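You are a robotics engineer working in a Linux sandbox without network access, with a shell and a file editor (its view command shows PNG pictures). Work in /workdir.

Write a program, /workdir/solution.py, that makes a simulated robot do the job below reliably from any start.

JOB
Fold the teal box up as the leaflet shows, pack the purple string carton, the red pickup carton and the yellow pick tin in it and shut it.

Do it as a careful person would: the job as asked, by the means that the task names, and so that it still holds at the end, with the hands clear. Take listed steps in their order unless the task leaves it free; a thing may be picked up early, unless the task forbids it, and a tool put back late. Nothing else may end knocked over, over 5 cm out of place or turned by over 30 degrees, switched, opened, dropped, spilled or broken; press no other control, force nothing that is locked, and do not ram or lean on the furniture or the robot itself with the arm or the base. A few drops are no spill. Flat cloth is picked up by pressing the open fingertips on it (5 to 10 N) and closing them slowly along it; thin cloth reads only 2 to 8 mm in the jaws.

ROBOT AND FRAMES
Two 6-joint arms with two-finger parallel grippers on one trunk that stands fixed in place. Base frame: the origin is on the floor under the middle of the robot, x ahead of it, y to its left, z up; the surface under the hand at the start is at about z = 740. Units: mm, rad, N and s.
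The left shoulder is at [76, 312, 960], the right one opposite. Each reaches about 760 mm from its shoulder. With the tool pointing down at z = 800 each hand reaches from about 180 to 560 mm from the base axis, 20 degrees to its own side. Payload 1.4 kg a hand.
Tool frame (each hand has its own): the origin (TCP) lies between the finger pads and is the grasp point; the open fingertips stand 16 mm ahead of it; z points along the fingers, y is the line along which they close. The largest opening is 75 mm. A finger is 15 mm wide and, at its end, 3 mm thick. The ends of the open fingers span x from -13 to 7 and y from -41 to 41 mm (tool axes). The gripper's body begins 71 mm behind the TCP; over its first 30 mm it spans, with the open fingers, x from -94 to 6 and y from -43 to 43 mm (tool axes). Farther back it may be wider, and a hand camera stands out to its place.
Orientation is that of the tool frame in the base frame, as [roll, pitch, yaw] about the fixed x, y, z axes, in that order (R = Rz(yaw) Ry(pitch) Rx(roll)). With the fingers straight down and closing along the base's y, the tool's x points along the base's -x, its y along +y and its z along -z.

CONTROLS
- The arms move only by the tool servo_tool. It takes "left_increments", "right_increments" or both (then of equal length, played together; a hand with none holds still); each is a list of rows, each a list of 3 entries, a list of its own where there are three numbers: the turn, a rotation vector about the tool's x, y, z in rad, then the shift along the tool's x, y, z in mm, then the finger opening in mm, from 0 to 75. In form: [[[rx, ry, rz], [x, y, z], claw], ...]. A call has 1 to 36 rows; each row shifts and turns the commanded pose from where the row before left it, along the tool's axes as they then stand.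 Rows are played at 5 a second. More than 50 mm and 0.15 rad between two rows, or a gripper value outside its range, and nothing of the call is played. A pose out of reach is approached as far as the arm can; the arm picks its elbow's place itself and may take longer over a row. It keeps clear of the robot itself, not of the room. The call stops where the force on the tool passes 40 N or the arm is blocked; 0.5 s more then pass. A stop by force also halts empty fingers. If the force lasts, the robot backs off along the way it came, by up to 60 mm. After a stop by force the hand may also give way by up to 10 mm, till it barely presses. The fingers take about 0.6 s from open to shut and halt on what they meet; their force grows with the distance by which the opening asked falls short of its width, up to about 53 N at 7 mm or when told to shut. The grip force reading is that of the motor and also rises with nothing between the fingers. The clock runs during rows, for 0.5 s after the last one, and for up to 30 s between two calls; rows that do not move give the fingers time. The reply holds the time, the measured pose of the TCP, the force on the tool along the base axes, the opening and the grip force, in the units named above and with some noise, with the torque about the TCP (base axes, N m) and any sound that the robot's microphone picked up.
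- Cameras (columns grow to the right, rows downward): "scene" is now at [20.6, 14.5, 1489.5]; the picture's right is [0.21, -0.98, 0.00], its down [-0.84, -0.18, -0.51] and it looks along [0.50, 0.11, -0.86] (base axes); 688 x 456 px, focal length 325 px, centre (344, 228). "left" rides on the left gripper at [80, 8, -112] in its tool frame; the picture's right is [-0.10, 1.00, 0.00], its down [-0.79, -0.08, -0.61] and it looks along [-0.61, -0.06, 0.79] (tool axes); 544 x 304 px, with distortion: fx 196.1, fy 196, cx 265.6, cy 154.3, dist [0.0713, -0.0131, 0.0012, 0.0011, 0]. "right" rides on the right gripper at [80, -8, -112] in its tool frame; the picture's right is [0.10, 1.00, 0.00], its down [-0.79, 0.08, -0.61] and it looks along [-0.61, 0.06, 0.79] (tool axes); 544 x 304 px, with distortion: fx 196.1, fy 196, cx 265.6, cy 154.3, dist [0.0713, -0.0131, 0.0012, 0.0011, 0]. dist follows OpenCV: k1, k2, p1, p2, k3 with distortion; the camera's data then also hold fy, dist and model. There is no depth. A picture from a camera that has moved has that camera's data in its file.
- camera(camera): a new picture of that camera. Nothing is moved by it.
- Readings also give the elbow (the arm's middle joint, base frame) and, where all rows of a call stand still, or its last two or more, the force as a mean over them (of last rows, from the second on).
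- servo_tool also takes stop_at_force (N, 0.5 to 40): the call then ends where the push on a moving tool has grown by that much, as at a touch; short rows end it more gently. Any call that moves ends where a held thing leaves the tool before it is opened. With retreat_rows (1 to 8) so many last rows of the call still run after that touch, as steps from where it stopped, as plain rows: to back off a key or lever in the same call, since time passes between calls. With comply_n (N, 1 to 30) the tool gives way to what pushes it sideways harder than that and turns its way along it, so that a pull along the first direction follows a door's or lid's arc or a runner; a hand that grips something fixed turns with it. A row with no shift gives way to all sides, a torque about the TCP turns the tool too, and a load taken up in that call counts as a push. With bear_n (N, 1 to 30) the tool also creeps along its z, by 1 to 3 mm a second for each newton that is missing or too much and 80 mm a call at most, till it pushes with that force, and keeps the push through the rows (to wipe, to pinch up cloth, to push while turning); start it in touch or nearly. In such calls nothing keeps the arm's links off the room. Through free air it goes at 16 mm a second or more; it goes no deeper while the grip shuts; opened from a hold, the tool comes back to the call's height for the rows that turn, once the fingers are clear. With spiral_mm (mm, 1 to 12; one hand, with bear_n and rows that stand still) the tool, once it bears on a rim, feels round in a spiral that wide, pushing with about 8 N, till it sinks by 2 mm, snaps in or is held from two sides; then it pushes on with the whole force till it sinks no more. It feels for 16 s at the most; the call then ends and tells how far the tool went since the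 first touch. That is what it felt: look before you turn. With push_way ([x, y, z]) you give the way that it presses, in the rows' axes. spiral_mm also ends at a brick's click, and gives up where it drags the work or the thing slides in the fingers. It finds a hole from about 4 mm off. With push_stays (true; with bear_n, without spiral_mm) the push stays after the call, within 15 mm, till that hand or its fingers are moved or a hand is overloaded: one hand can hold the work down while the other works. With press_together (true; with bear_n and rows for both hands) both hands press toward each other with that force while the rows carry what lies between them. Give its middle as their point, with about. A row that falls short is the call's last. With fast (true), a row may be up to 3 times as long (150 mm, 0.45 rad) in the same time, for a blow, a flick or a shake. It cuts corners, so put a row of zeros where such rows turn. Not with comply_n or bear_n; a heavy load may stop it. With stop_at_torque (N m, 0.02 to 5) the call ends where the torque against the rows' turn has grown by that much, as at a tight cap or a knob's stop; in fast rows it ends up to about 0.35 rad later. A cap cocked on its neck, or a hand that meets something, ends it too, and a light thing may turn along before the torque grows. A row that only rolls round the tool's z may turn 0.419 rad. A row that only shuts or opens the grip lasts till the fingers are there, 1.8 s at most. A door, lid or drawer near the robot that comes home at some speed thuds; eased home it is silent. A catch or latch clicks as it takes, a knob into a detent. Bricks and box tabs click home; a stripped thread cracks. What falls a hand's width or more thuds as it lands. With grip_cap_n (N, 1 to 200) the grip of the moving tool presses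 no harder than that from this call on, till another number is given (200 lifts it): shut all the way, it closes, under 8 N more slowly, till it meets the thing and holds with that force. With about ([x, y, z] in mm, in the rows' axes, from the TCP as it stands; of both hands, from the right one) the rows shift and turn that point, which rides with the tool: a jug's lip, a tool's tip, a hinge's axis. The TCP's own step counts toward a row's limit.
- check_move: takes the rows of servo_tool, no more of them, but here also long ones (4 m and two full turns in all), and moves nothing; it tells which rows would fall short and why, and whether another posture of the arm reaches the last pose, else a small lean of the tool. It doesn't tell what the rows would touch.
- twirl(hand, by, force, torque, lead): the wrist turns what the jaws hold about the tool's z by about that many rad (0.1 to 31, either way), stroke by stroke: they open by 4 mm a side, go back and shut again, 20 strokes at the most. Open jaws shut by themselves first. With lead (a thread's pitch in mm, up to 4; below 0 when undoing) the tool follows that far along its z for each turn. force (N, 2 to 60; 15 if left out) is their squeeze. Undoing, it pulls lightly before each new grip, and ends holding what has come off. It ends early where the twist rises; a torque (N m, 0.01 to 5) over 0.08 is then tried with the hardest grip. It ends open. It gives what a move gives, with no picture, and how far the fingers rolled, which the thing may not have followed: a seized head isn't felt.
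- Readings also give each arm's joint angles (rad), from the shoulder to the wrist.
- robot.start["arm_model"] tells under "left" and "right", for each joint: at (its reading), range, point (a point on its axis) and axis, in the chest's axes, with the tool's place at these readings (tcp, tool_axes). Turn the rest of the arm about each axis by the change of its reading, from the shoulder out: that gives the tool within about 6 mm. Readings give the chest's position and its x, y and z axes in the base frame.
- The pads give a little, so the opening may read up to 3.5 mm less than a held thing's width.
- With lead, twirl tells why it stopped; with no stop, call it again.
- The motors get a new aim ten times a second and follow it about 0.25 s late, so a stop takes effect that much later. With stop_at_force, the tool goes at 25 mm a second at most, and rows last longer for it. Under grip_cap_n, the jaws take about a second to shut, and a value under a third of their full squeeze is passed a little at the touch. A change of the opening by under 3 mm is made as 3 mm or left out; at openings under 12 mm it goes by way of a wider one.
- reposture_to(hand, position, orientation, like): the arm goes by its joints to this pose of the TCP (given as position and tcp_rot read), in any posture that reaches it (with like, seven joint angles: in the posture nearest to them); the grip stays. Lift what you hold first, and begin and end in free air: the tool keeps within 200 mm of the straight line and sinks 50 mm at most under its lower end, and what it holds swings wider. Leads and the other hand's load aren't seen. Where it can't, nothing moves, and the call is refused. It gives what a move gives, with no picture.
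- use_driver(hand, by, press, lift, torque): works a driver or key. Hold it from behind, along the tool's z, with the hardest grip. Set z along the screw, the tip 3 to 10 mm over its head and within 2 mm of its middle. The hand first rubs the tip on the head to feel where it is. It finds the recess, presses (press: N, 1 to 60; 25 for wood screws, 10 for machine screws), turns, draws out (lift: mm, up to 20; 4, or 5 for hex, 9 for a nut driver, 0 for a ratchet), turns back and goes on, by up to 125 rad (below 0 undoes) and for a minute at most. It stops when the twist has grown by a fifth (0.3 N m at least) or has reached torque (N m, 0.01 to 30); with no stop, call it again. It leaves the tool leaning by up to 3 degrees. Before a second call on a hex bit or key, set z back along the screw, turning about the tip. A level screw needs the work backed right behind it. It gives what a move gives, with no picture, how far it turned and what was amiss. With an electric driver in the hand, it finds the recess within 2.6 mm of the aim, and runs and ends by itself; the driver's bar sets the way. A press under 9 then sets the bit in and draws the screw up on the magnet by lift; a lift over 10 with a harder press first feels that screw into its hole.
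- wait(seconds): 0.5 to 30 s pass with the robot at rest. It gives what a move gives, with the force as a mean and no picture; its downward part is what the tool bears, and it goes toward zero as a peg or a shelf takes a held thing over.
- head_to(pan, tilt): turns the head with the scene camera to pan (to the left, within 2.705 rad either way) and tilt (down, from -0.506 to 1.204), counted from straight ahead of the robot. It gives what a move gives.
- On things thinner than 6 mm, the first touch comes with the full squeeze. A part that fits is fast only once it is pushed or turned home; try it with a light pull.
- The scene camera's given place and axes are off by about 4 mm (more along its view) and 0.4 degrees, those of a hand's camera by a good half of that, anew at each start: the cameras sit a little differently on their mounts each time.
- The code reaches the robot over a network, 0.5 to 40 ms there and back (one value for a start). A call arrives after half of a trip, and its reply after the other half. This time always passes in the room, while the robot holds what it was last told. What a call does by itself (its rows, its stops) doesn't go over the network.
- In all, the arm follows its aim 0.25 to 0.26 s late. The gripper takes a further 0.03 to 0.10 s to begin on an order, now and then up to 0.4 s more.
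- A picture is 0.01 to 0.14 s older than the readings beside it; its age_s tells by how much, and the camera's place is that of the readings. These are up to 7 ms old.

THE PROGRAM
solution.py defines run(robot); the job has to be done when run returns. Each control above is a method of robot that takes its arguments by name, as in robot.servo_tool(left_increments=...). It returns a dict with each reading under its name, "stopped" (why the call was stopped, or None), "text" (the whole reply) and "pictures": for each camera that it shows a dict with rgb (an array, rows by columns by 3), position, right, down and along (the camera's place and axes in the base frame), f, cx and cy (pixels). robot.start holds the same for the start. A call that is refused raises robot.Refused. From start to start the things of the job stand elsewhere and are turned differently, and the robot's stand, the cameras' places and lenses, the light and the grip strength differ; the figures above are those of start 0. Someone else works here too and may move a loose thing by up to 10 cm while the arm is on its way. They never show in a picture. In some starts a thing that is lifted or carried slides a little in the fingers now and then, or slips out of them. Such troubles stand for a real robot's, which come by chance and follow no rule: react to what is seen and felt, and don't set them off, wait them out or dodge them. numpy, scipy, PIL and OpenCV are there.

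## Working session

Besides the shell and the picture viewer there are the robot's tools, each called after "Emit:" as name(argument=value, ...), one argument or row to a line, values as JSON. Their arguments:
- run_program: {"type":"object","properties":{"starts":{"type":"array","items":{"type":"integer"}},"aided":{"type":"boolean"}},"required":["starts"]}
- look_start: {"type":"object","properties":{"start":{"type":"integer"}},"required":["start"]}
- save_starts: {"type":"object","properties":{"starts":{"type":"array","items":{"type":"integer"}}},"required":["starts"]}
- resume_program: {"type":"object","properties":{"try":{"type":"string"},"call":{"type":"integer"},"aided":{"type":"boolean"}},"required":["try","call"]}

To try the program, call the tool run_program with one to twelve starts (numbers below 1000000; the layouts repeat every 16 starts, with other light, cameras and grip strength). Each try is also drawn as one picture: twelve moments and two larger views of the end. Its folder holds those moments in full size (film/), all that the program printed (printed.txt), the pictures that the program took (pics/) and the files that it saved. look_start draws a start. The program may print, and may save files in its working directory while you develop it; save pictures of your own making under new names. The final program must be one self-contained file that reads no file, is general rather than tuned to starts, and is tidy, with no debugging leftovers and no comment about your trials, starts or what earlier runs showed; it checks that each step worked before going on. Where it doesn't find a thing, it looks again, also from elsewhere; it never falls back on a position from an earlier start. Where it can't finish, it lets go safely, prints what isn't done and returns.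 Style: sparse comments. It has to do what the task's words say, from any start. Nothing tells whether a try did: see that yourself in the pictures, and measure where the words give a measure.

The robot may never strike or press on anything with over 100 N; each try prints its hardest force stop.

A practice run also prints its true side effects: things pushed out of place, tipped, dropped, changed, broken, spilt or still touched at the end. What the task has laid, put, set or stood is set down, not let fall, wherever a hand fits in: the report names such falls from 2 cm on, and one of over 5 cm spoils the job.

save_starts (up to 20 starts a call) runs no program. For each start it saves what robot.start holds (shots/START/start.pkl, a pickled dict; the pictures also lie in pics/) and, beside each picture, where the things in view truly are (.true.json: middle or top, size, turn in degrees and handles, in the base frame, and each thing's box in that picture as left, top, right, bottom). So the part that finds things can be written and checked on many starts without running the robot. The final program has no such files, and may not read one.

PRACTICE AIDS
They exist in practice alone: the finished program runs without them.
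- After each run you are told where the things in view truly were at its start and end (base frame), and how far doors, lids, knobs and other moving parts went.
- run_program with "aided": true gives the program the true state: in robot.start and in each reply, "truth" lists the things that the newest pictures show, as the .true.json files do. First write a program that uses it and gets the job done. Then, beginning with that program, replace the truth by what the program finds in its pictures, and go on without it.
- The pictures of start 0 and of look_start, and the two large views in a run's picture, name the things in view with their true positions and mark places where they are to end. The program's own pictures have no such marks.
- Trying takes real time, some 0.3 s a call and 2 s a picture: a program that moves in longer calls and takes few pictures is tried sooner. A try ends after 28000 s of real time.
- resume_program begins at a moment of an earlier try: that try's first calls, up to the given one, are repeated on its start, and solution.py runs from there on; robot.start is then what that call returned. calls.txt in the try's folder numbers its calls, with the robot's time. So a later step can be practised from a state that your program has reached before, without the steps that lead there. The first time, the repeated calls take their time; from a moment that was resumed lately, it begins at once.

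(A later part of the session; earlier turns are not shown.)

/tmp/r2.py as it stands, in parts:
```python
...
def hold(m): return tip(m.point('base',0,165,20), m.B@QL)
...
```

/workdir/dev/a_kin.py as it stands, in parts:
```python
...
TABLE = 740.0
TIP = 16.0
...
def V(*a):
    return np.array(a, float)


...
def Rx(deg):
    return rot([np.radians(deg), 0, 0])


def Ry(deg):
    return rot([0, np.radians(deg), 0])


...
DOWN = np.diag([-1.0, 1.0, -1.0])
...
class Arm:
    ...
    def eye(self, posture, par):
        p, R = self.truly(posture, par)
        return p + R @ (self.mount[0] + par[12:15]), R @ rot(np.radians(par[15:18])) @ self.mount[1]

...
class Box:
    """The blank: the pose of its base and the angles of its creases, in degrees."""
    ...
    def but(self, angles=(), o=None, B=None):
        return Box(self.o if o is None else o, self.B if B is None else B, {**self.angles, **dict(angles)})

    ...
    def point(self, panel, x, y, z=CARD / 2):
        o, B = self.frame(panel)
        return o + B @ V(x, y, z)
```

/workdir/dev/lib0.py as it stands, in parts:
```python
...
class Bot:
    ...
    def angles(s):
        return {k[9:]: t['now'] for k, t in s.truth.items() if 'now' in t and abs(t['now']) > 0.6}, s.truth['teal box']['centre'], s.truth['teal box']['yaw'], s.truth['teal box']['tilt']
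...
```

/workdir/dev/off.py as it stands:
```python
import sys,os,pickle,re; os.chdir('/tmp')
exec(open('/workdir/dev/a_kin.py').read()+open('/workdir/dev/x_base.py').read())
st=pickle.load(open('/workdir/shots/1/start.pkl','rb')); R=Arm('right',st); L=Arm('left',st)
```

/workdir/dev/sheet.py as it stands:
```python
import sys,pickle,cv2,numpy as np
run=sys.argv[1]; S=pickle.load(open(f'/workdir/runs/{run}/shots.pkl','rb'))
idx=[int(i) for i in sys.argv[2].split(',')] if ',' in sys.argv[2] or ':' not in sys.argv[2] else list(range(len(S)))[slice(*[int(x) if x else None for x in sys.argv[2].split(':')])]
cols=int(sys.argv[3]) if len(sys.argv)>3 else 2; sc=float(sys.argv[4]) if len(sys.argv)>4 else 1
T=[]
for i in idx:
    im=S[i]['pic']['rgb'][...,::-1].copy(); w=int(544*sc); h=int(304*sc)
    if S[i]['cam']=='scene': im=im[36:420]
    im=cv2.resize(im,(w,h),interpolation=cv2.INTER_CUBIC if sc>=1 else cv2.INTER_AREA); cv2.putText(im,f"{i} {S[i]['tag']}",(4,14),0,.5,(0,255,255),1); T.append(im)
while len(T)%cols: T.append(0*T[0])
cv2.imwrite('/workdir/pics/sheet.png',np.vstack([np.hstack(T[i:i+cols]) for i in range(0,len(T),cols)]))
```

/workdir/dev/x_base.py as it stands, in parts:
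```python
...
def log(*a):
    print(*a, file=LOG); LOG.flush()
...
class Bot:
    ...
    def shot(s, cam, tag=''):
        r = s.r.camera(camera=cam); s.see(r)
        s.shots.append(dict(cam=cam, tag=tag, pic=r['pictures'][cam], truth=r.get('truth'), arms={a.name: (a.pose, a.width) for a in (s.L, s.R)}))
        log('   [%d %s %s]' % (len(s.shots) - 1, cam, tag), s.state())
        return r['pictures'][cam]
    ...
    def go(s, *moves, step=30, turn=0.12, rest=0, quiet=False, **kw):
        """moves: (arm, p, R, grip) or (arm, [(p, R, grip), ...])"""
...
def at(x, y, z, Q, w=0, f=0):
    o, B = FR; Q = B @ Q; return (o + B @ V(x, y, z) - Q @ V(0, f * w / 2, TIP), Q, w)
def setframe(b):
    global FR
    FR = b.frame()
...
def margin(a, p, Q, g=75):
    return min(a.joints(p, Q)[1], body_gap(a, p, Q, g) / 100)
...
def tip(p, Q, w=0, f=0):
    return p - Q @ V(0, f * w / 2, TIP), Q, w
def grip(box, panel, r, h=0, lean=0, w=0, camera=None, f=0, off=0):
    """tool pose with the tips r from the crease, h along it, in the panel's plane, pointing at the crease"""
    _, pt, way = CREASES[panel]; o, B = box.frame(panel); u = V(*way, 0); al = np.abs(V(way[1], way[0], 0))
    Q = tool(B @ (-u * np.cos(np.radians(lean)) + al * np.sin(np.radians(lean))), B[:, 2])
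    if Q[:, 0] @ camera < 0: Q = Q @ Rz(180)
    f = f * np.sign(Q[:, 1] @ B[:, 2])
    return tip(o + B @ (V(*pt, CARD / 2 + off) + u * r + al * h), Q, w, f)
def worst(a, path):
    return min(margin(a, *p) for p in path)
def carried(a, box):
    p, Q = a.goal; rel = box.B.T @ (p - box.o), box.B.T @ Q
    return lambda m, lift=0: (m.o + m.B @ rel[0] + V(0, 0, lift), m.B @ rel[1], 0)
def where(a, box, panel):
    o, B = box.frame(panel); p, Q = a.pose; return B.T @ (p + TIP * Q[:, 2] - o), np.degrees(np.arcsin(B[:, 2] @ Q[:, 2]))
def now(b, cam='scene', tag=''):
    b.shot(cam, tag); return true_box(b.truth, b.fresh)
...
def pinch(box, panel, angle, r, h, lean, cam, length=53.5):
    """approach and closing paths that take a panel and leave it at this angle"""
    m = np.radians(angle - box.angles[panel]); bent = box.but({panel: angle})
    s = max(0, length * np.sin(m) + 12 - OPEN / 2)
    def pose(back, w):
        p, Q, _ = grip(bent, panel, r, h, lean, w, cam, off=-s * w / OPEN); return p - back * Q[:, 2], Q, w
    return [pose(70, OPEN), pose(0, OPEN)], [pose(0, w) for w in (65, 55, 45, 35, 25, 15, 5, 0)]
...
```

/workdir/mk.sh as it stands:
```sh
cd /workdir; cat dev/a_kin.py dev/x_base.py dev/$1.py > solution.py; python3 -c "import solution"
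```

View /workdir/pics/sheet.png

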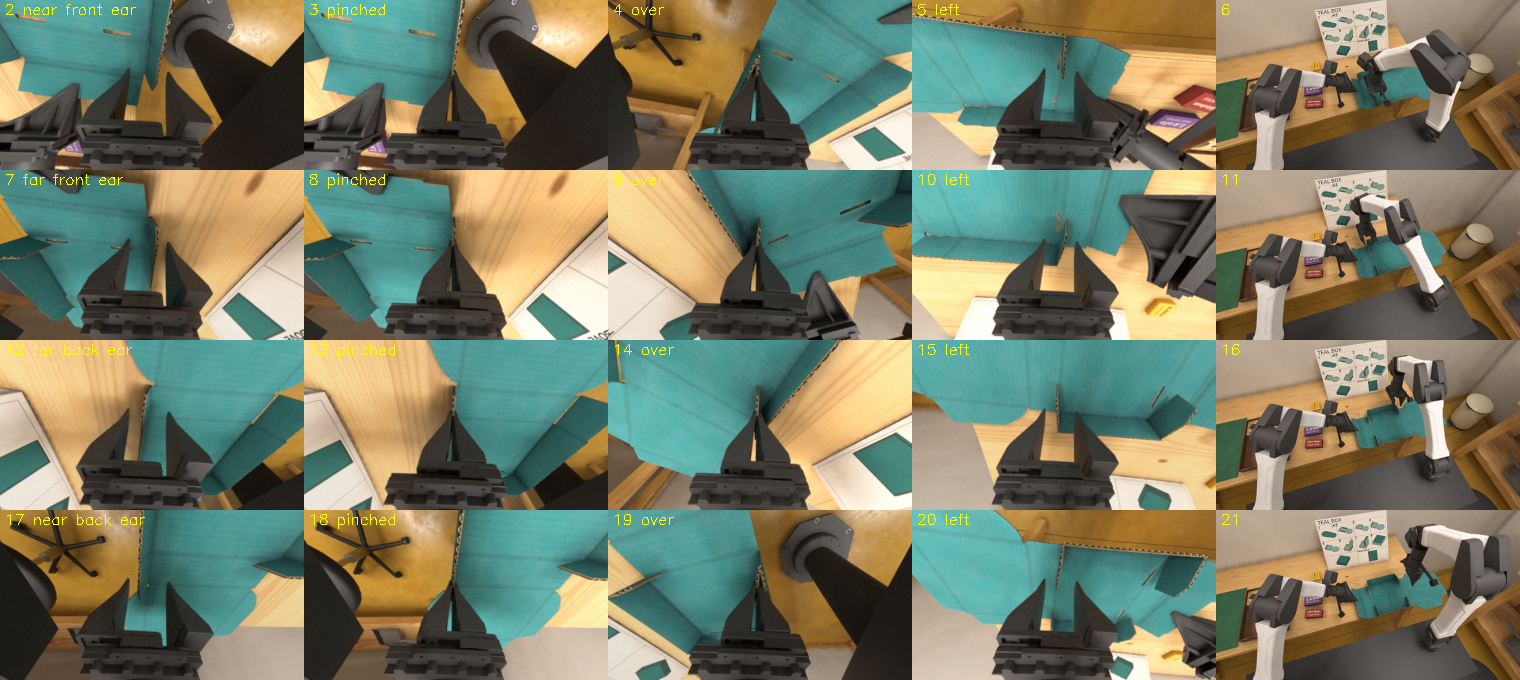

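```bash
cd /workdir
cat > /tmp/r3.py <<'E'
exec(open('/workdir/dev/off.py').read())
for s in range(16):
    T={}
    for c in ('scene','left','right'):
        for t in json.load(open(f'/workdir/shots/{s}/pics/000_{c}.true.json'))['things']: T[t['name']]=t
    o=[]
    for n in ('purple string carton','red pickup carton','yellow pick tin'):
        if n in T:
            t=T[n]; a=np.radians(t['yaw']); e=t['centre'][1]-abs(np.sin(a))*t['size'][0]/2-abs(np.cos(a))*t['size'][1]/2
            o.append('%s (%d,%d) yaw %d edge %d'%(n[:3],*t['centre'][:2],t['yaw'],e))
    print(s,T['teal box']['centre'][:2],*o,sep=' | ')
for lean in (0,15,30):
 for y in (-100,-140,-180,-220):
  out=[]
  for xc in (350,380,410,440):
    for tilt,Y,z in ((30,130,80),(20,60,60),(0,88,20)):
      Q=Rx(-tilt)@Ry(-lean)@DOWN
      out.append('%5.2f'%margin(L,*tip(V(xc-10,y+Y,740+z),Q)))
    out.append('|')
  print(lean,y,*out)
E
python3 /tmp/r3.py | sed 's/np.float64//g'
```

```text
0 | [500.0, -110.0] | pur (521,194) yaw 102 edge 140 | red (395,247) yaw 86 edge 199 | yel (615,166) yaw 29 edge 131
1 | [424.0, -125.0] | pur (483,184) yaw -95 edge 132 | red (396,186) yaw -102 edge 136 | yel (656,148) yaw -2 edge 123
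2 | [418.0, -189.0] | pur (600,76) yaw 0 edge 49 | red (455,86) yaw 3 edge 60 | yel (401,172) yaw -155 edge 138
3 | [361.0, -186.0] | pur (429,146) yaw 104 edge 91 | red (255,42) yaw 66 edge -9 | yel (274,173) yaw 62 edge 135
4 | [490.0, -215.0] | pur (501,70) yaw 39 edge 18 | red (354,7) yaw -75 edge -43 | yel (645,39) yaw 64 edge 1
5 | [392.0, -227.0] | pur (423,123) yaw -4 edge 92 | red (362,28) yaw 9 edge -1 | yel (598,86) yaw -66 edge 49
6 | [343.0, -217.0] | pur (590,100) yaw -137 edge 46 | red (430,142) yaw 91 edge 95 | yel (475,29) yaw 32 edge -6
7 | [412.0, -72.0] | pur (459,192) yaw 60 edge 136 | red (355,230) yaw 75 edge 179 | yel (587,153) yaw -84 edge 120
8 | [491.0, -193.0] | pur (517,121) yaw -96 edge 69 | red (403,125) yaw -91 edge 78 | yel (664,6) yaw 178 edge -18
9 | [497.0, -84.0] | pur (506,246) yaw -82 edge 193 | red (345,164) yaw -68 edge 112 | yel (597,203) yaw 107 edge 167
10 | [467.0, -90.0] | pur (458,285) yaw 90 edge 236 | red (363,221) yaw -100 edge 171 | yel (609,233) yaw 47 edge 195
11 | [463.0, -275.0] | pur (480,65) yaw 57 edge 9 | red (326,52) yaw 90 edge 5 | yel (589,-2) yaw 166 edge -31
12 | [385.0, -103.0] | pur (433,239) yaw 83 edge 187 | red (308,204) yaw 78 edge 154 | yel (551,213) yaw -179 edge 189
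13 | [426.0, -109.0] | pur (493,240) yaw 107 edge 185 | red (368,161) yaw 169 edge 129 | yel (606,185) yaw 130 edge 147
14 | [467.0, -186.0] | pur (396,158) yaw -78 edge 104 | red (311,123) yaw -86 edge 75 | yel (525,174) yaw 151 edge 139
15 | [472.0, -116.0] | pur (491,150) yaw 21 edge 107 | red (362,146) yaw -67 edge 94 | yel (636,211) yaw -49 edge 173
0 -100  0.85  0.81  0.66 |  1.01  0.86  0.58 |  0.93  0.70  0.38 |  0.84  0.45  0.15 |
0 -140  0.85  0.81  0.54 |  1.02  0.70  0.34 |  0.93  0.47  0.12 |  0.78  0.23 -0.10 |
0 -180  0.85  0.65  0.24 |  1.00  0.44  0.05 |  0.87  0.22 -0.15 |  0.61 -0.00 -0.37 |
0 -220  0.85  0.36 -0.07 |  0.90  0.16 -0.25 |  0.66 -0.04 -0.45 |  0.41 -0.26 -0.65 |
15 -100  0.48  0.43  0.38 |  0.75  0.71  0.68 |  1.03  1.01  0.87 |  1.21  1.00  0.67 |
15 -140  0.48  0.43  0.38 |  0.75  0.71  0.68 |  1.03  0.98  0.60 |  1.25  0.76  0.39 |
15 -180  0.48  0.43  0.38 |  0.75  0.71  0.47 |  1.03  0.70  0.29 |  1.18  0.50  0.10 |
15 -220  0.48  0.43  0.31 |  0.75  0.60  0.15 |  1.03  0.41 -0.02 |  0.95  0.21 -0.20 |
30 -100  0.16  0.15  0.15 |  0.45  0.45  0.45 |  0.75  0.75  0.75 |  0.93  1.05  1.05 |
30 -140  0.16  0.15  0.15 |  0.45  0.45  0.45 |  0.75  0.75  0.75 |  1.03  1.05  0.86 |
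30 -180  0.16  0.15  0.15 |  0.45  0.45  0.45 |  0.75  0.75  0.72 |  1.05  0.93  0.55 |
30 -220  0.16  0.15  0.15 |  0.45  0.45  0.45 |  0.75  0.75  0.37 |  1.05  0.63  0.22 |
```

```bash
cd /workdir && grep servo runs/028_start1/calls.txt | tail -1; cat > dev/e12.py <<'E'
RESUME = '028_start1'
def main(b, robot):
    setframe(b); L, R = b.L, b.R
    box = now(b); t = where(L, box, 'inner')[0]; log(t); r = t[1] - 151.4; h = t[0]; cam = V(-1, 0, 0)
    def wall(fw, rest): return box.but({'front': fw, 'top': rest * .3, 'inner': rest * .7})
    P = []
    for fw in range(0, 50, 5):
        p, Q, w = grip(wall(fw, 44 - fw * .4), 'inner', r, h, 0, 0, cam)
        if margin(L, p, Q) < .06: break
        P.append((p + V(0, 0, -8), Q, w))
    log('fw', fw)
    b.go((L, P), rest=3); box = now(b, 'scene', 'raised')
    H = Rx(15) @ DOWN; setframe(b)
    b.go((R, [at(20, -50, 60, H), at(20, -50, 10, H)]), rest=1); b.go((R, [at(20, -50, -12, H)]), rest=1, step=5)
    p, Q, w = P[-1]
    b.go((L, [(p + V(0, 0, 8), Q, 0), (p + V(0, 0, 8), Q, 50), (p + V(0, 0, 8) - 45 * Q[:, 2], Q, 50)]), rest=1); box = now(b, 'left', 'let go'); setframe(b)
    def push(Y, z, tilt, w=0):
        Q = Rx(-tilt) @ Ry(-25) @ DOWN; return at(-5, Y, z, Q, w, -1)
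    b.go((L, [push(225, 80, 40), push(205, 35, 40)]), rest=1); b.shot('left', 'ready')
    for k, P in enumerate([[push(175, 45, 40), push(145, 70, 40)], [push(115, 82, 35), push(90, 85, 30)], [push(65, 80, 25, 20), push(50, 68, 25, 45)], [push(48, 52, 20, 50)], [push(50, 36, 15, 48)],
                           [push(56, 26, 10, 40)], [push(68, 20, 5, 27)]]):
        b.go((L, P), rest=2, step=10); b.shot('left', 'p%d' % k); b.shot('right')
    b.go((L, [push(82, 18, 0, 6)]), rest=4, step=5, grip_cap_n=25); b.shot('left', 'shut'); b.shot('right'); log(b.last['text'])
    b.go((L, [push(66, 22, 0, 42), push(66, 70, 0, 42)]), rest=2, grip_cap_n=200); b.shot('left', 'open'); b.shot('right'); b.shot('scene')
E
sh mk.sh e12
```

```text
139 234.4 s servo_tool
```

Emit:
resume_program(
  try="028_start1",
  call=139,
  aided=true,
)

```text
start 1: the program ran to its end; ended at 259 s after 33 calls; force stops 0; side effects: order box is still touched; picture: runs/029_start1/film.png
truly, at the start (base frame, mm): teal box middle [424.0, -125.0, 741.0], turned -177.0 degrees; purple string carton middle [483.0, 184.0, 750.0], turned -95.0 degrees; teal box inside top [424.0, -127.0, 743.0], turned -177.0 degrees; red pickup carton middle [396.0, 186.0, 753.0], turned -102.0 degrees; yellow pick tin middle [656.0, 148.0, 749.0], turned -2.0 degrees; teal box right side middle [296.0, -132.0, 741.0], turned to -0.0 degrees (shut 90.0, open 0.0); teal box right front ear middle [290.0, -14.0, 741.0], turned to -0.0 degrees (shut 90.0, open 0.0); teal box right back ear middle [302.0, -249.0, 741.0], turned to 0.0 degrees (shut 90.0, open 0.0); teal box front wall middle [418.0, -7.0, 741.0], turned to -0.0 degrees (shut 90.0, open 0.0); teal box wall top middle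 [416.0, 23.0, 741.0], turned to -0.0 degrees (shut 90.0, open 0.0); teal box inner wall middle [415.0, 52.0, 741.0], turned to -0.0 degrees (shut 90.0, open 0.0); teal box back wall middle [430.0, -243.0, 741.0], turned to -0.0 degrees (shut 90.0, open 0.0); caddy middle [500.0, 440.0, 756.0], turned -90.0 degrees; teal box right lid wing middle [318.0, -366.0, 741.0], turned to 0.0 degrees (shut 90.0, open 0.0); teal box left side middle [552.0, -118.0, 741.0], turned to 0.0 degrees (shut 90.0, open 0.0); teal box left front ear middle [546.0, -1.0, 741.0], turned to -0.0 degrees (shut 90.0, open 0.0)
truly, at the end (base frame, mm): teal box middle [390.0, -254.0, 741.0], turned 177.0 degrees; purple string carton middle [483.0, 184.0, 750.0], turned -95.0 degrees; teal box inside top [390.0, -255.0, 743.0], turned 177.0 degrees; red pickup carton middle [396.0, 186.0, 753.0], turned -102.0 degrees; yellow pick tin middle [656.0, 148.0, 749.0], turned -2.0 degrees; teal box front wall middle [397.0, -136.0, 741.0], turned to -0.0 degrees (shut 90.0, open 0.0); teal box back wall middle [383.0, -372.0, 741.0], turned to 0.0 degrees (shut 90.0, open 0.0); teal box wall top middle [399.0, -106.0, 742.0], turned to 0.3 degrees (shut 90.0, open 0.0); teal box right front ear middle [314.0, -159.0, 776.0], turned to 86.2 degrees (shut 90.0, open 0.0); teal box left back ear middle [465.0, -350.0, 775.0], turned to 82.7 degrees (shut 90.0, open 0.0); teal box left front ear middle [476.0, -166.0, 775.0], turned to 81.0 degrees (shut 90.0, open 0.0); teal box inner wall middle [401.0, -78.0, 751.0], turned to 20.1 degrees (shut 90.0, open 0.0); teal box left side middle [499.0, -260.0, 767.0], turned to 74.9 degrees (shut 90.0, open 0.0); teal box right back ear middle [303.0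, -338.0, 776.0], turned to 86.5 degrees (shut 90.0, open 0.0); teal box right side middle [280.0, -247.0, 767.0], turned to 71.4 degrees (shut 90.0, open 0.0); teal box lid middle [376.0, -484.0, 742.0], turned to -0.1 degrees (shut 90.0, open 0.0)
truly, parts that move: teal box right side turns from 90 (shut) to 0 (open) degrees: -0 at the start, -0 to 85.5 on the way, 71.4 at the end; teal box right front ear turns from 90 (shut) to 0 (open) degrees: -0 at the start, -1.7 to 158.7 on the way, 86.2 at the end; teal box right back ear turns from 90 (shut) to 0 (open) degrees: 0 at the start, 0 to 159.2 on the way, 86.5 at the end; teal box front wall turns from 90 (shut) to 0 (open) degrees: -0 at the start, -0 to 14.8 on the way, -0 at the end; teal box wall top turns from 90 (shut) to 0 (open) degrees: -0 at the start, -0 to 12.3 on the way, 0.3 at the end; teal box inner wall turns from 90 (shut) to 0 (open) degrees: -0 at the start, -0 to 41.1 on the way, 20.1 at the end; teal box back wall turns from 90 (shut) to 0 (open) degrees: -0 at the start, -0.4 to 5 on the way, 0 at the end; teal box right lid wing turns from 90 (shut) to 0 (open) degrees: 0 at the start, 0 to 0.2 on the way, 0.2 at the end
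```

```bash
cd /workdir && cat runs/029_start1/log.txt | cut -c1-200 | grep -v "right \]"; python3 dev/sheet.py 029_start1 2:24 5 .56
```

```text
   [0 scene ] fw=1.0 iw=33.7 lbe=82.9 lfe=81.1 llw=1.3? ls=74.9 rbe=86.7 rfe=86.3 rs=71.5 wt=9.0 box [389.0, -237.0, 742.0] 180.0 tilt 0
[ 12.2 176.8   1.4]
fw 45
238 left tip [ 17.2 136.9  65.8] err [ 4.8 -4.1  5.5] rot [-1.5 -1.1 -0.5] F [-2.7  3.6  0. ] w 2.2  
   [1 scene raised] bw=3.8 fw=10.9 iw=41.1 lbe=82.8 lfe=81.1 llw=1.3? ls=74.9 rbe=86.6 rfe=86.2 rs=71.5 wt=12.3 box [387.0, -257.0, 755.0] 178.0 tilt 5
240 right tip [ 22.2 -49.9  13. ] err [2.2 0.2 3.1] rot [-0.3 -0.4 -0.1] F [-1.6  0.4  1.5] w 0.0  
241 right tip [ 23.4 -47.4   7.5] err [ 3.4  2.6 19.5] rot [ 0.6 -0.4 -0.4] F [-2.5  0.1 11.2] w 0.0  
243 left tip [  7.7 174.2 106.3] err [-0.3 -2.5 -4.8] rot [0.3 0.4 0. ] F [10.2 -7.9  0.5] w 50.2  
   [2 left let go] iw=20.1 lbe=82.7 lfe=81.0 llw=1.3? ls=74.9 rbe=86.5 rfe=86.2 rs=71.4 box [390.0, -254.0, 741.0] 177.0 tilt 0
245 left tip [ -7.6 206.4  34.2] err [-2.6  1.3 -0.7] rot [0.1 0.2 0. ] F [-1.4  1.7  1.6] w 0.0  
   [3 left ready] iw=20.1 lbe=82.7 lfe=81.0 llw=1.3? ls=74.9 rbe=86.5 rfe=86.2 rs=71.4 box [390.0, -254.0, 741.0] 177.0 tilt 0
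248 left tip [ -6.7 145.2  65.1] err [-1.6 -0.1 -4.8] rot [ 0.5  0.2 -0. ] F [ 0.6  0.1 -0.8] w 0.0  
   [4 left p0] iw=20.1 lbe=82.7 lfe=81.0 llw=1.3? ls=74.9 rbe=86.5 rfe=86.2 rs=71.4 box [390.0, -254.0, 741.0] 177.0 tilt 0
250 left tip [-4.8 89.2 86.3] err [ 0.2 -0.7  1.3] rot [-0.2 -0.   0.1] F [-1.8  2.4 -0.8] w 0.0  
   [6 left p1] iw=20.1 lbe=82.7 lfe=81.0 llw=1.3? ls=74.9 rbe=86.5 rfe=86.2 rs=71.4 box [390.0, -254.0, 741.0] 177.0 tilt 0
252 left tip [-4.8 70.6 58.4] err [ 0.4  0.2 -0.2] rot [ 0.   0.5 -0.1] F [-2.   2.  -0.2] w 44.6  
   [8 left p2] iw=20.1 lbe=82.7 lfe=81.0 llw=1.3? ls=74.9 rbe=86.5 rfe=86.2 rs=71.4 box [390.0, -254.0, 741.0] 177.0 tilt 0
253 left tip [-3.3 70.  44.9] err [ 1.7 -1.4  1.5] rot [-0.5  0.1  0.2] F [-2.   2.4  0. ] w 50.5  
   [10 left p3] iw=20.1 lbe=82.7 lfe=81.0 llw=1.3? ls=74.9 rbe=86.5 rfe=86.2 rs=71.4 box [390.0, -254.0, 741.0] 177.0 tilt 0
255 left tip [-2.8 72.2 31.8] err [ 2.3 -0.8  2.1] rot [-0.5  0.2  0.4] F [-2.  4.  1.] w 47.7  
   [12 left p4] iw=20.1 lbe=82.7 lfe=81.0 llw=1.3? ls=74.9 rbe=86.5 rfe=86.2 rs=71.4 box [390.0, -254.0, 741.0] 177.0 tilt 0
256 left tip [-4.2 73.9 23.9] err [ 0.8 -1.7  1.4] rot [-0.4  0.   0.1] F [-2.4  3.   0.7] w 39.7  
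   [14 left p5] iw=20.1 lbe=82.7 lfe=81.0 llw=1.3? ls=74.9 rbe=86.5 rfe=86.2 rs=71.4 box [390.0, -254.0, 741.0] 177.0 tilt 0
257 left tip [-2.3 79.4 20.9] err [ 2.7 -1.9  2.1] rot [-0.5 -0.   0.3] F [-1.8  3.5  1. ] w 26.7  
   [16 left p6] iw=20.1 lbe=82.7 lfe=81.0 llw=1.3? ls=74.9 rbe=86.5 rfe=86.2 rs=71.4 box [390.0, -254.0, 741.0] 177.0 tilt 0
258 left tip [-3.9 84.4 17.4] err [ 1.2 -0.6 -0.6] rot [0.  0.1 0.2] F [ 1.6 -1.   0.2] w 6.2  
   [18 left shut] iw=20.1 lbe=82.7 lfe=81.0 llw=1.3? ls=74.9 rbe=86.5 rfe=86.2 rs=71.4 box [390.0, -254.0, 741.0] 177.0 tilt 0
clock: 258.5
left_position: [377.9, -185.0, 782.3]
left_tcp_rot: [-3.087, 0.478, 3.119]
left_contact_force: [1.5, -1.1, 0.2]
left_mean force: [-0.11, 1.4, -0.31]
left_torque: [-0.04, 0.01, -0.02]
left_width: 6.2
left_finger_force: 0.1
left_joint angles: [1.037, 1.333, 0.0, 0.485, 1.009, 1.939, 0.941]
left_elbow: [201.0, 62.2, 1022.0]
right_position: [406.0, -311.1, 755.4]
right_tcp_rot: [2.911, 0.016, 3.058]
right_contact_force: [-1.4, 0.2, 9.1]
right_mean force: [-1.55, -0.27, 8.44]
right_torque: [0.0, 0.01, 0.0]
right_width: 0.0
right_finger_force: 41.4
right_joint angles: [-0.136, 0.731, 0.0, 1.791, 0.616, 1.34, -0.054]
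right_elbow: [254.0, -326.8, 1157.2]
left joints allow a turn about the tool's z of: [0.0, -1.047]
chest position: [-0.3, 0.2, 960.2]
chest axes: [[1.0, 0.0, 0.0001], [0.0, 1.0, -0.0001], [-0.0001, 0.0001, 1.0]]
head pan, tilt: [-0.286, 1.052]
!! unreachable left [ 377.5 -181.8  834.9] -0.01730491930977223 [1.  1.4 0.2 1.2 1.9 0.9]
UNFINISHED 
```

View /workdir/pics/sheet.png

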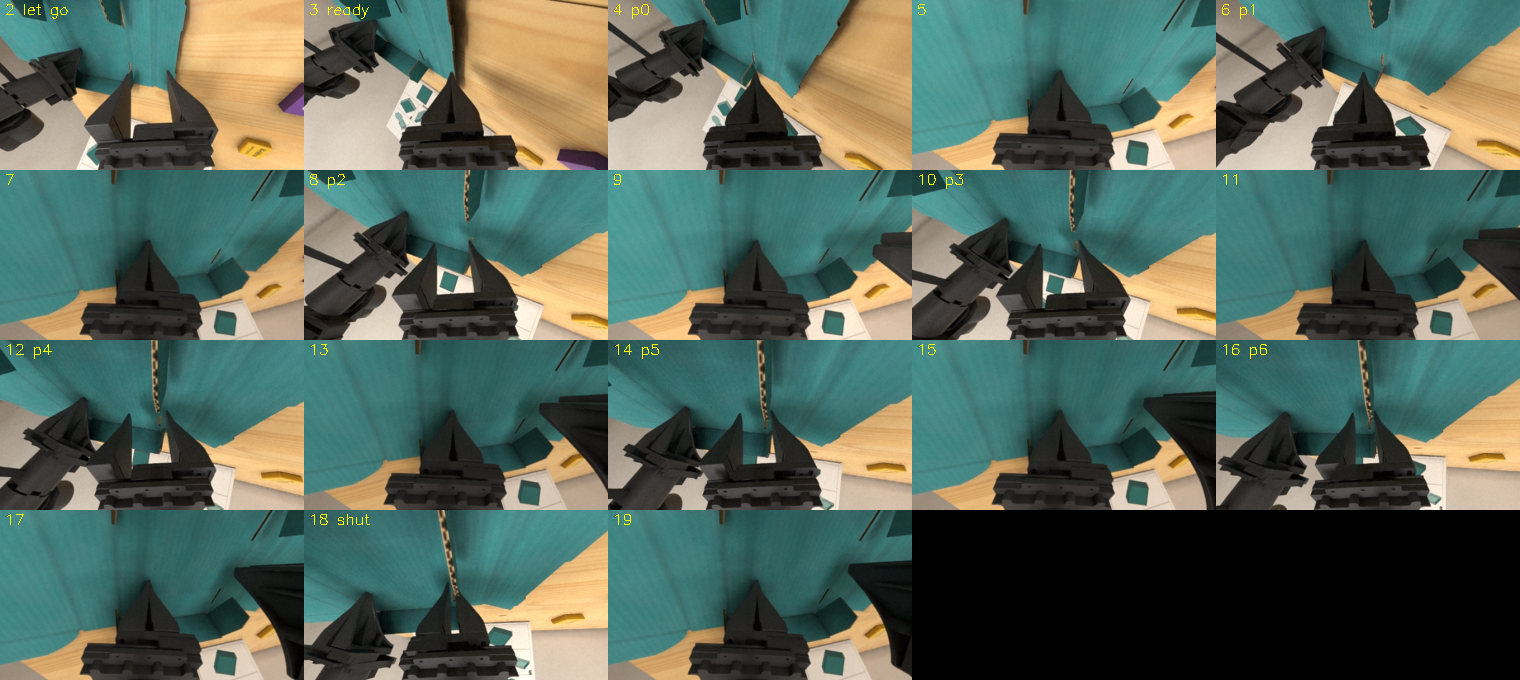

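```bash
cd /workdir && cat > dev/e12.py <<'E'
RESUME = '028_start1'
def main(b, robot):
    setframe(b); L, R = b.L, b.R
    box = now(b); t = where(L, box, 'inner')[0]; log(t); r = t[1] - 151.4; h = t[0]; cam = V(-1, 0, 0)
    m = box.but(o=V(400, -205, TABLE), B=np.eye(3)); hold = carried(L, box)
    b.go((L, [hold(box, 14), hold(m, 14), hold(m, 5)]), rest=1, step=12); box = now(b); setframe(b)
    def wall(fw, rest): return box.but({'front': fw, 'top': rest * .3, 'inner': rest * .7})
    H = Rx(15) @ DOWN
    b.go((R, [at(20, -40, 60, H), at(20, -40, 10, H)]), rest=1); b.go((R, [at(20, -40, -14, H)]), rest=1, step=5)
    P = []
    for fw in range(0, 65, 5):
        p, Q, w = grip(wall(fw, 44 - fw * .5), 'inner', r, h, 0, 0, cam)
        if margin(L, p, Q) < .06: break
        P.append((p, Q, w))
    log('fw', fw)
    b.go((L, P), rest=3); box = now(b, 'scene', 'raised')
    p, Q, w = P[-1]
    b.go((L, [tip(p + TIP * Q[:, 2], Q, 40, -1), tip(p + TIP * Q[:, 2] + V(0, 50, 10), Q, 40, -1)]), rest=1); box = now(b, 'left', 'let go'); setframe(b)
    def push(m, r, off, tilt, w=0):
        Q = box.B @ Rx(-tilt) @ Ry(-25) @ DOWN; return tip(m.point('inner', -5, 151.4 + r, -off), Q, w, -1)
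    fw, rest = box.angles['front'], box.angles['top'] + box.angles['inner']
    b.go((L, [push(box, 85, 10, 40), push(box, 60, 22, 40), push(box, 32, 15, 40)]), rest=1); b.shot('left', 'ready')
    def straddle(rest, lead, tilt, r=32):
        m = wall(90, rest); p = box.B.T @ (m.point('inner', 0, 151.4 + r, lead) - box.o)
        return push(m, r, -lead, tilt, max(6, 96 - p[1]))
    for k, P in enumerate([[push(wall(f, rest + 25 * (f - fw) / (90 - fw)), 30, -3, 40 - f / 9) for f in np.linspace(fw, 90, 6)], [push(wall(90, a), 30, -8, 28) for a in (60, 75)],
                           [straddle(90, 8, 25), straddle(105, 8, 22)], [straddle(120, 8, 18), straddle(135, 6, 12)], [straddle(150, 3, 8), straddle(165, 0, 4)]]):
        b.go((L, P), rest=2, step=10); b.shot('left', 'p%d' % k); b.shot('right')
    b.go((L, [straddle(180, 3, 0)]), rest=4, step=5, grip_cap_n=25); b.shot('left', 'shut'); b.shot('right'); log(b.last['text'])
    p, Q = L.goal
    b.go((L, [(p, Q, 42), (p + V(0, 0, 45), Rx(-10) @ Q, 42)]), rest=2, grip_cap_n=200); b.shot('left', 'open'); b.shot('right'); b.shot('scene')
E
sh mk.sh e12
```

```text
(no output)
```

Emit:
resume_program(
  try="028_start1",
  call=139,
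  aided=true,
)

```text
start 1: the program ran to its end; ended at 262 s after 33 calls; force stops 0; side effects: order box is still touched; order box inner is still touched; picture: runs/030_start1/film.png
truly, at the start (base frame, mm): teal box middle [424.0, -125.0, 741.0], turned -177.0 degrees; purple string carton middle [483.0, 184.0, 750.0], turned -95.0 degrees; teal box inside top [424.0, -127.0, 743.0], turned -177.0 degrees; red pickup carton middle [396.0, 186.0, 753.0], turned -102.0 degrees; yellow pick tin middle [656.0, 148.0, 749.0], turned -2.0 degrees; teal box right side middle [296.0, -132.0, 741.0], turned to -0.0 degrees (shut 90.0, open 0.0); teal box right front ear middle [290.0, -14.0, 741.0], turned to -0.0 degrees (shut 90.0, open 0.0); teal box right back ear middle [302.0, -249.0, 741.0], turned to 0.0 degrees (shut 90.0, open 0.0); teal box front wall middle [418.0, -7.0, 741.0], turned to -0.0 degrees (shut 90.0, open 0.0); teal box wall top middle [416.0, 23.0, 741.0], turned to -0.0 degrees (shut 90.0, open 0.0); teal box inner wall middle [415.0, 52.0, 741.0], turned to -0.0 degrees (shut 90.0, open 0.0); teal box back wall middle [430.0, -243.0, 741.0], turned to -0.0 degrees (shut 90.0, open 0.0); caddy middle [500.0, 440.0, 756.0], turned -90.0 degrees; teal box right lid wing middle [318.0, -366.0, 741.0], turned to 0.0 degrees (shut 90.0, open 0.0); teal box left side middle [552.0, -118.0, 741.0], turned to 0.0 degrees (shut 90.0, open 0.0); teal box left front ear middle [546.0, -1.0, 741.0], turned to -0.0 degrees (shut 90.0, open 0.0)
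truly, at the end (base frame, mm): teal box middle [398.0, -202.0, 741.0], turned 176.0 degrees; purple string carton middle [483.0, 184.0, 750.0], turned -95.0 degrees; teal box inside top [398.0, -203.0, 743.0], turned 176.0 degrees; red pickup carton middle [396.0, 186.0, 753.0], turned -102.0 degrees; yellow pick tin middle [656.0, 148.0, 749.0], turned -2.0 degrees; teal box wall top middle [403.0, -123.0, 797.0], turned to 11.6 degrees (shut 90.0, open 0.0); teal box inner wall middle [402.0, -143.0, 817.0], turned to 24.8 degrees (shut 90.0, open 0.0); teal box front wall middle [404.0, -116.0, 768.0], turned to 101.9 degrees (shut 90.0, open 0.0); teal box back wall middle [390.0, -320.0, 741.0], turned to 0.1 degrees (shut 90.0, open 0.0); teal box left back ear middle [483.0, -300.0, 780.0], turned to 82.8 degrees (shut 90.0, open 0.0); teal box right front ear middle [309.0, -120.0, 778.0], turned to 117.2 degrees (shut 90.0, open 0.0); teal box left side middle [514.0, -210.0, 764.0], turned to 56.7 degrees (shut 90.0, open 0.0); teal box left front ear middle [497.0, -133.0, 778.0], turned to 117.3 degrees (shut 90.0, open 0.0); teal box right back ear middle [300.0, -285.0, 780.0], turned to 86.6 degrees (shut 90.0, open 0.0); teal box right side middle [282.0, -194.0, 764.0], turned to 56.4 degrees (shut 90.0, open 0.0); teal box lid middle [382.0, -432.0, 742.0], turned to -0.1 degrees (shut 90.0, open 0.0)
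truly, parts that move: teal box right side turns from 90 (shut) to 0 (open) degrees: -0 at the start, -0 to 71.5 on the way, 56.4 at the end; teal box right front ear turns from 90 (shut) to 0 (open) degrees: -0 at the start, -0 to 147.8 on the way, 117.2 at the end; teal box right back ear turns from 90 (shut) to 0 (open) degrees: 0 at the start, 0 to 86.7 on the way, 86.6 at the end; teal box front wall turns from 90 (shut) to 0 (open) degrees: -0 at the start, -0 to 110.7 on the way, 101.9 at the end; teal box wall top turns from 90 (shut) to 0 (open) degrees: -0 at the start, -0 to 20.7 on the way, 11.6 at the end; teal box inner wall turns from 90 (shut) to 0 (open) degrees: -0 at the start, -0 to 41.6 on the way, 24.8 at the end; teal box back wall turns from 90 (shut) to 0 (open) degrees: -0 at the start, -0 to 0.1 on the way, 0.1 at the end; teal box right lid wing turns from 90 (shut) to 0 (open) degrees: 0 at the start, 0 to 0 on the way, 0 at the end
```

```bash
cd /workdir && cat runs/030_start1/log.txt | cut -c1-200 | grep -v "right \]" | grep -v "^right_\|^left_\|^chest"; python3 dev/sheet.py 030_start1 2:24 5 .56
```

```text
   [0 scene ] fw=1.0 iw=33.7 lbe=82.9 lfe=81.1 llw=1.3? ls=74.9 rbe=86.7 rfe=86.3 rs=71.5 wt=9.0 box [389.0, -237.0, 742.0] 180.0 tilt 0
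[ 12.2 176.8   1.4]
236 left tip [ 19.2 202.8  23.4] err [ 2.1 -7.4 11.9] rot [-2.2 -0.8 -0.9] F [-0.8  0.6  2.6] w 2.2  
   [1 scene ] fw=3.2 iw=32.3 lbe=82.9 lfe=81.1 llw=1.3? ls=74.9 rbe=86.7 rfe=86.2 rs=71.5 wt=8.6 box [393.0, -205.0, 741.0] 179.0 tilt 0
239 right tip [ 22.7 -40.9  11.3] err [ 2.7 -0.8  1.4] rot [-0.3 -0.6  0. ] F [-1.6 -0.   2. ] w 0.0  
240 right tip [ 22.5 -40.6   4. ] err [ 2.5 -0.6 18.1] rot [-0.1 -0.5 -0.1] F [-4.5 -1.  10.8] w 0.0  
fw 60
244 left tip [ 23.  139.6  72.7] err [10.5 10.9 -5.2] rot [ 2.7 -3.2 -1.5] F [-6.4  8.  -1.8] w 2.2  
   [2 scene raised] fw=45.7 iw=24.7 lbe=82.9 lfe=81.0 llw=1.3? ls=74.9 rbe=86.7 rfe=86.2 rs=71.4 wt=6.2 box [398.0, -201.0, 742.0] 176.0 tilt 0
245 left tip [ -3.4 192.1  80.4] err [ 0.4 -1.3 -2.2] rot [0.4 0.4 0.3] F [ 3.  -0.6  0.1] w 40.0  
   [3 left let go] fw=19.2 iw=18.6 lbe=82.8 lfe=81.0 llw=1.3? ls=74.9 rbe=86.6 rfe=86.2 rs=71.4 wt=1.2 box [398.0, -202.0, 741.0] 176.0 tilt 0
248 left tip [ -7.4 184.1  28.4] err [-2.4  0.7 -0.3] rot [ 0.2  0.2 -0.1] F [-1.3  0.7  1.7] w 0.0  
   [4 left ready] fw=19.2 iw=18.6 lbe=82.8 lfe=81.0 llw=1.3? ls=74.9 rbe=86.6 rfe=86.2 rs=71.4 wt=1.2 box [398.0, -202.0, 741.0] 176.0 tilt 0
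252 left tip [-1.4 78.  80.7] err [ 3.8  9.8 -1.1] rot [1.5 0.1 0.9] F [-1.3  4.2  1.3] w 0.0  
   [5 left p0] fw=93.7 iw=25.0 lbe=82.8 lfe=102.5 llw=1.3? ls=73.6 rbe=86.6 rfe=100.9 rs=71.3 wt=6.0 box [398.0, -202.0, 741.0] 176.0 tilt 0
254 left tip [-1.5 63.3 73.7] err [ 3.6  5.2 11. ] rot [ 0.4 -0.1  0.5] F [-3.8  4.6  4. ] w 0.0  
   [7 left p1] fw=102.3 iw=31.7 lbe=82.8 lfe=136.8 llw=1.3? ls=68.5 rbe=86.6 rfe=138.1 rs=68.9 wt=11.5 box [398.0, -202.0, 741.0] 176.0 tilt 0
256 left tip [ 0.9 65.4 61.2] err [ 5.5 -9.5 22.3] rot [-2.8 -1.2 -0. ] F [-2.7  3.   5.8] w 36.3  
   [9 left p2] fw=106.3 iw=40.1 lbe=82.8 lfe=143.8 llw=1.3? ls=65.0 rbe=86.6 rfe=144.4 rs=65.0 wt=17.2 box [398.0, -202.0, 741.0] 176.0 tilt 0
257 left tip [ 2.6 63.1 60.2] err [  7.  -16.7  29.6] rot [-4.5 -1.8 -0.3] F [-2.6  3.6  6.1] w 28.8  
   [11 left p3] fw=108.6 iw=41.6 lbe=82.8 lfe=146.7 llw=1.3? ls=62.3 rbe=86.6 rfe=146.7 rs=62.1 wt=20.2 box [398.0, -202.0, 741.0] 176.0 tilt 0
258 left tip [ 3.5 63.8 61.7] err [  8.  -20.6  34.6] rot [-5.3 -1.9 -0.3] F [ 3.3 -4.9  7.1] w 19.8  
   [13 left p4] fw=110.0 iw=40.0 lbe=82.8 lfe=147.9 llw=1.3? ls=60.5 rbe=86.6 rfe=147.8 rs=60.3 wt=20.7 box [398.0, -202.0, 741.0] 176.0 tilt 0
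260 left tip [ 5.2 63.7 62.6] err [  9.2 -26.   37.1] rot [-6.3 -3.3 -0.3] F [ 1.7 -7.5  7.5] w 11.2  
   [15 left shut] fw=110.6 iw=38.8 lbe=82.8 lfe=146.9 llw=1.3? ls=58.7 rbe=86.6 rfe=146.6 rs=58.4 wt=20.4 box [398.0, -202.0, 741.0] 176.0 tilt 0
clock: 260.5
left joints allow a turn about the tool's z of: [2.967, -1.222]
head pan, tilt: [-0.286, 1.052]
262 left tip [ 2.9 88.7 72.6] err [ 7.3 -0.4  0.8] rot [-0.2 -1.5  1. ] F [ 1.  -0.4  0.6] w 42.2  
   [17 left open] fw=101.9 iw=24.8 lbe=82.8 lfe=117.3 llw=1.3? ls=56.7 rbe=86.6 rfe=117.2 rs=56.4 wt=11.6 box [398.0, -202.0, 741.0] 176.0 tilt 0
   [19 scene ] fw=101.9 iw=24.8 lbe=82.8 lfe=117.3 llw=1.3? ls=56.7 rbe=86.6 rfe=117.2 rs=56.4 wt=11.6 box [398.0, -202.0, 741.0] 176.0 tilt 0
```

View /workdir/pics/sheet.png

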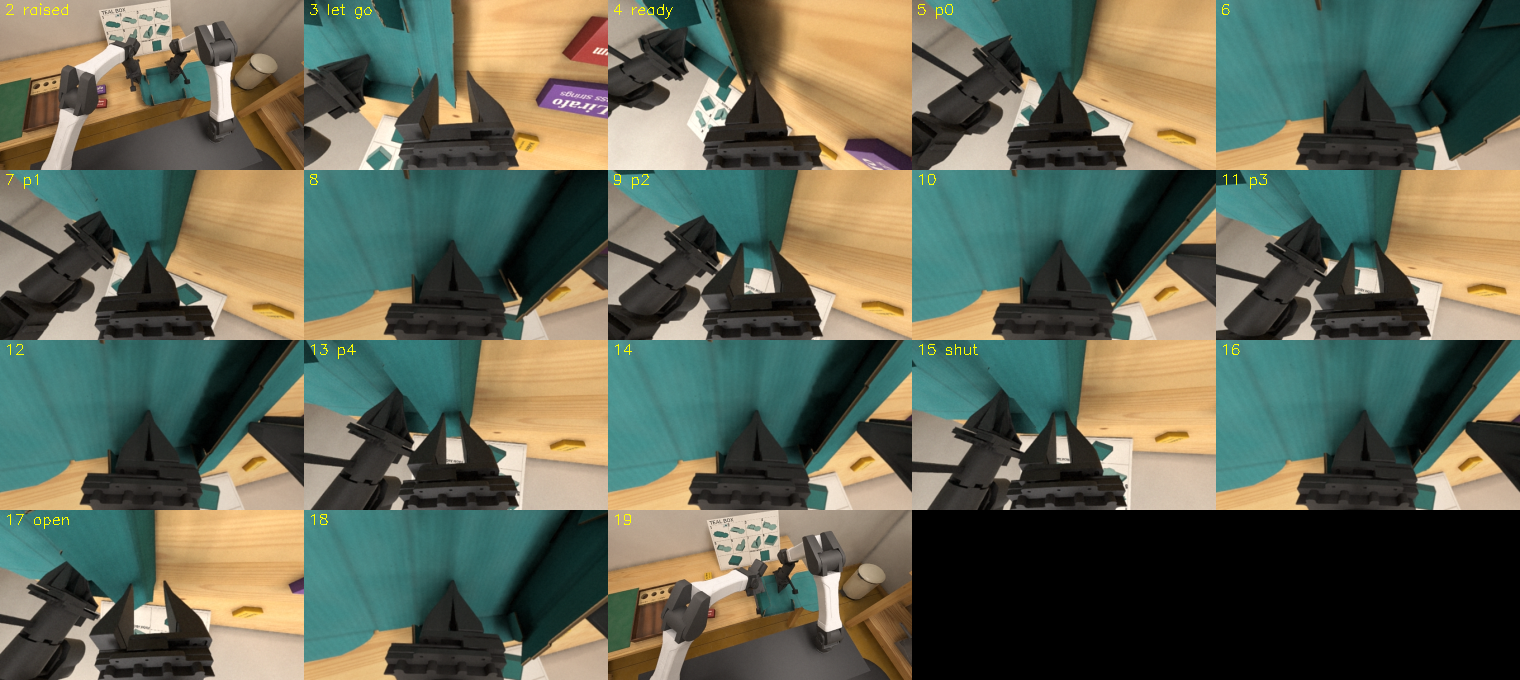

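```bash
cd /workdir
cat > /tmp/r4.py <<'E'
exec(open('/workdir/dev/off.py').read())
cam=V(-1,0,0)
for y in (-180,-220,-260):
 for xc in (370,400,430):
  box=Box(V(xc,y,TABLE),np.eye(3)).but({'inner':30,'top':6})
  def wall(fw, rest): return box.but({'front': fw, 'top': rest * .3, 'inner': rest * .7})
  out=[]
  for lean in (0,15,30):
    ph=None
    for phi in range(50,100,5):
        o,s=pinch(box,'inner',phi-6,20,-20,lean,cam,52)
        if worst(R,o+s[-1:])>.08: ph=phi;break
    out.append('lean %d phi %s'%(lean,ph)+' '.join('%5.2f'%margin(R,*grip(wall(*a),'inner',22,-20,lean,0,cam)) for a in ((0,90),(0,140),(45,90),(88,72))))
  print(y,xc,*out,sep=' | ')
print(grip(wall(0,90),'inner',22,-20,30,0,cam)[1])
E
python3 /tmp/r4.py | sed 's/np.float64//g'
```

```text
-180 | 370 | lean 0 phi 75 0.71  0.72  0.80  0.32 | lean 15 phi 65 0.48  0.48  0.48  0.43 | lean 30 phi None 0.25  0.25  0.25  0.10
-180 | 400 | lean 0 phi 80 0.63  0.72  0.79  0.32 | lean 15 phi 65 0.78  0.77  0.78  0.43 | lean 30 phi 55 0.55  0.53  0.52  0.23
-180 | 430 | lean 0 phi 85 0.54  0.71  0.78  0.32 | lean 15 phi 70 0.92  0.86  0.92  0.42 | lean 30 phi 55 0.85  0.65  0.65  0.35
-220 | 370 | lean 0 phi 70 0.77  0.69  0.77  0.32 | lean 15 phi 60 0.48  0.48  0.48  0.35 | lean 30 phi None 0.25  0.25  0.25  0.25
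-220 | 400 | lean 0 phi 75 0.70  0.69  0.77  0.32 | lean 15 phi 60 0.78  0.74  0.76  0.35 | lean 30 phi 50 0.55  0.48  0.48  0.38
-220 | 430 | lean 0 phi 80 0.62  0.68  0.76  0.32 | lean 15 phi 65 1.00  0.80  0.86  0.36 | lean 30 phi 50 0.85  0.61  0.61  0.48
-260 | 370 | lean 0 phi 65 0.82  0.67  0.75  0.36 | lean 15 phi 55 0.48  0.48  0.48  0.31 | lean 30 phi None 0.25  0.25  0.25  0.25
-260 | 400 | lean 0 phi 70 0.76  0.67  0.75  0.35 | lean 15 phi 55 0.78  0.74  0.77  0.31 | lean 30 phi 50 0.55  0.46  0.47  0.41
-260 | 430 | lean 0 phi 75 0.68  0.67  0.75  0.35 | lean 15 phi 55 1.07  0.74  0.81  0.31 | lean 30 phi 50 0.85  0.59  0.59  0.43
[[-0.9 -0.   0.5]
 [-0.   1.  -0. ]
 [-0.5 -0.  -0.9]]
```

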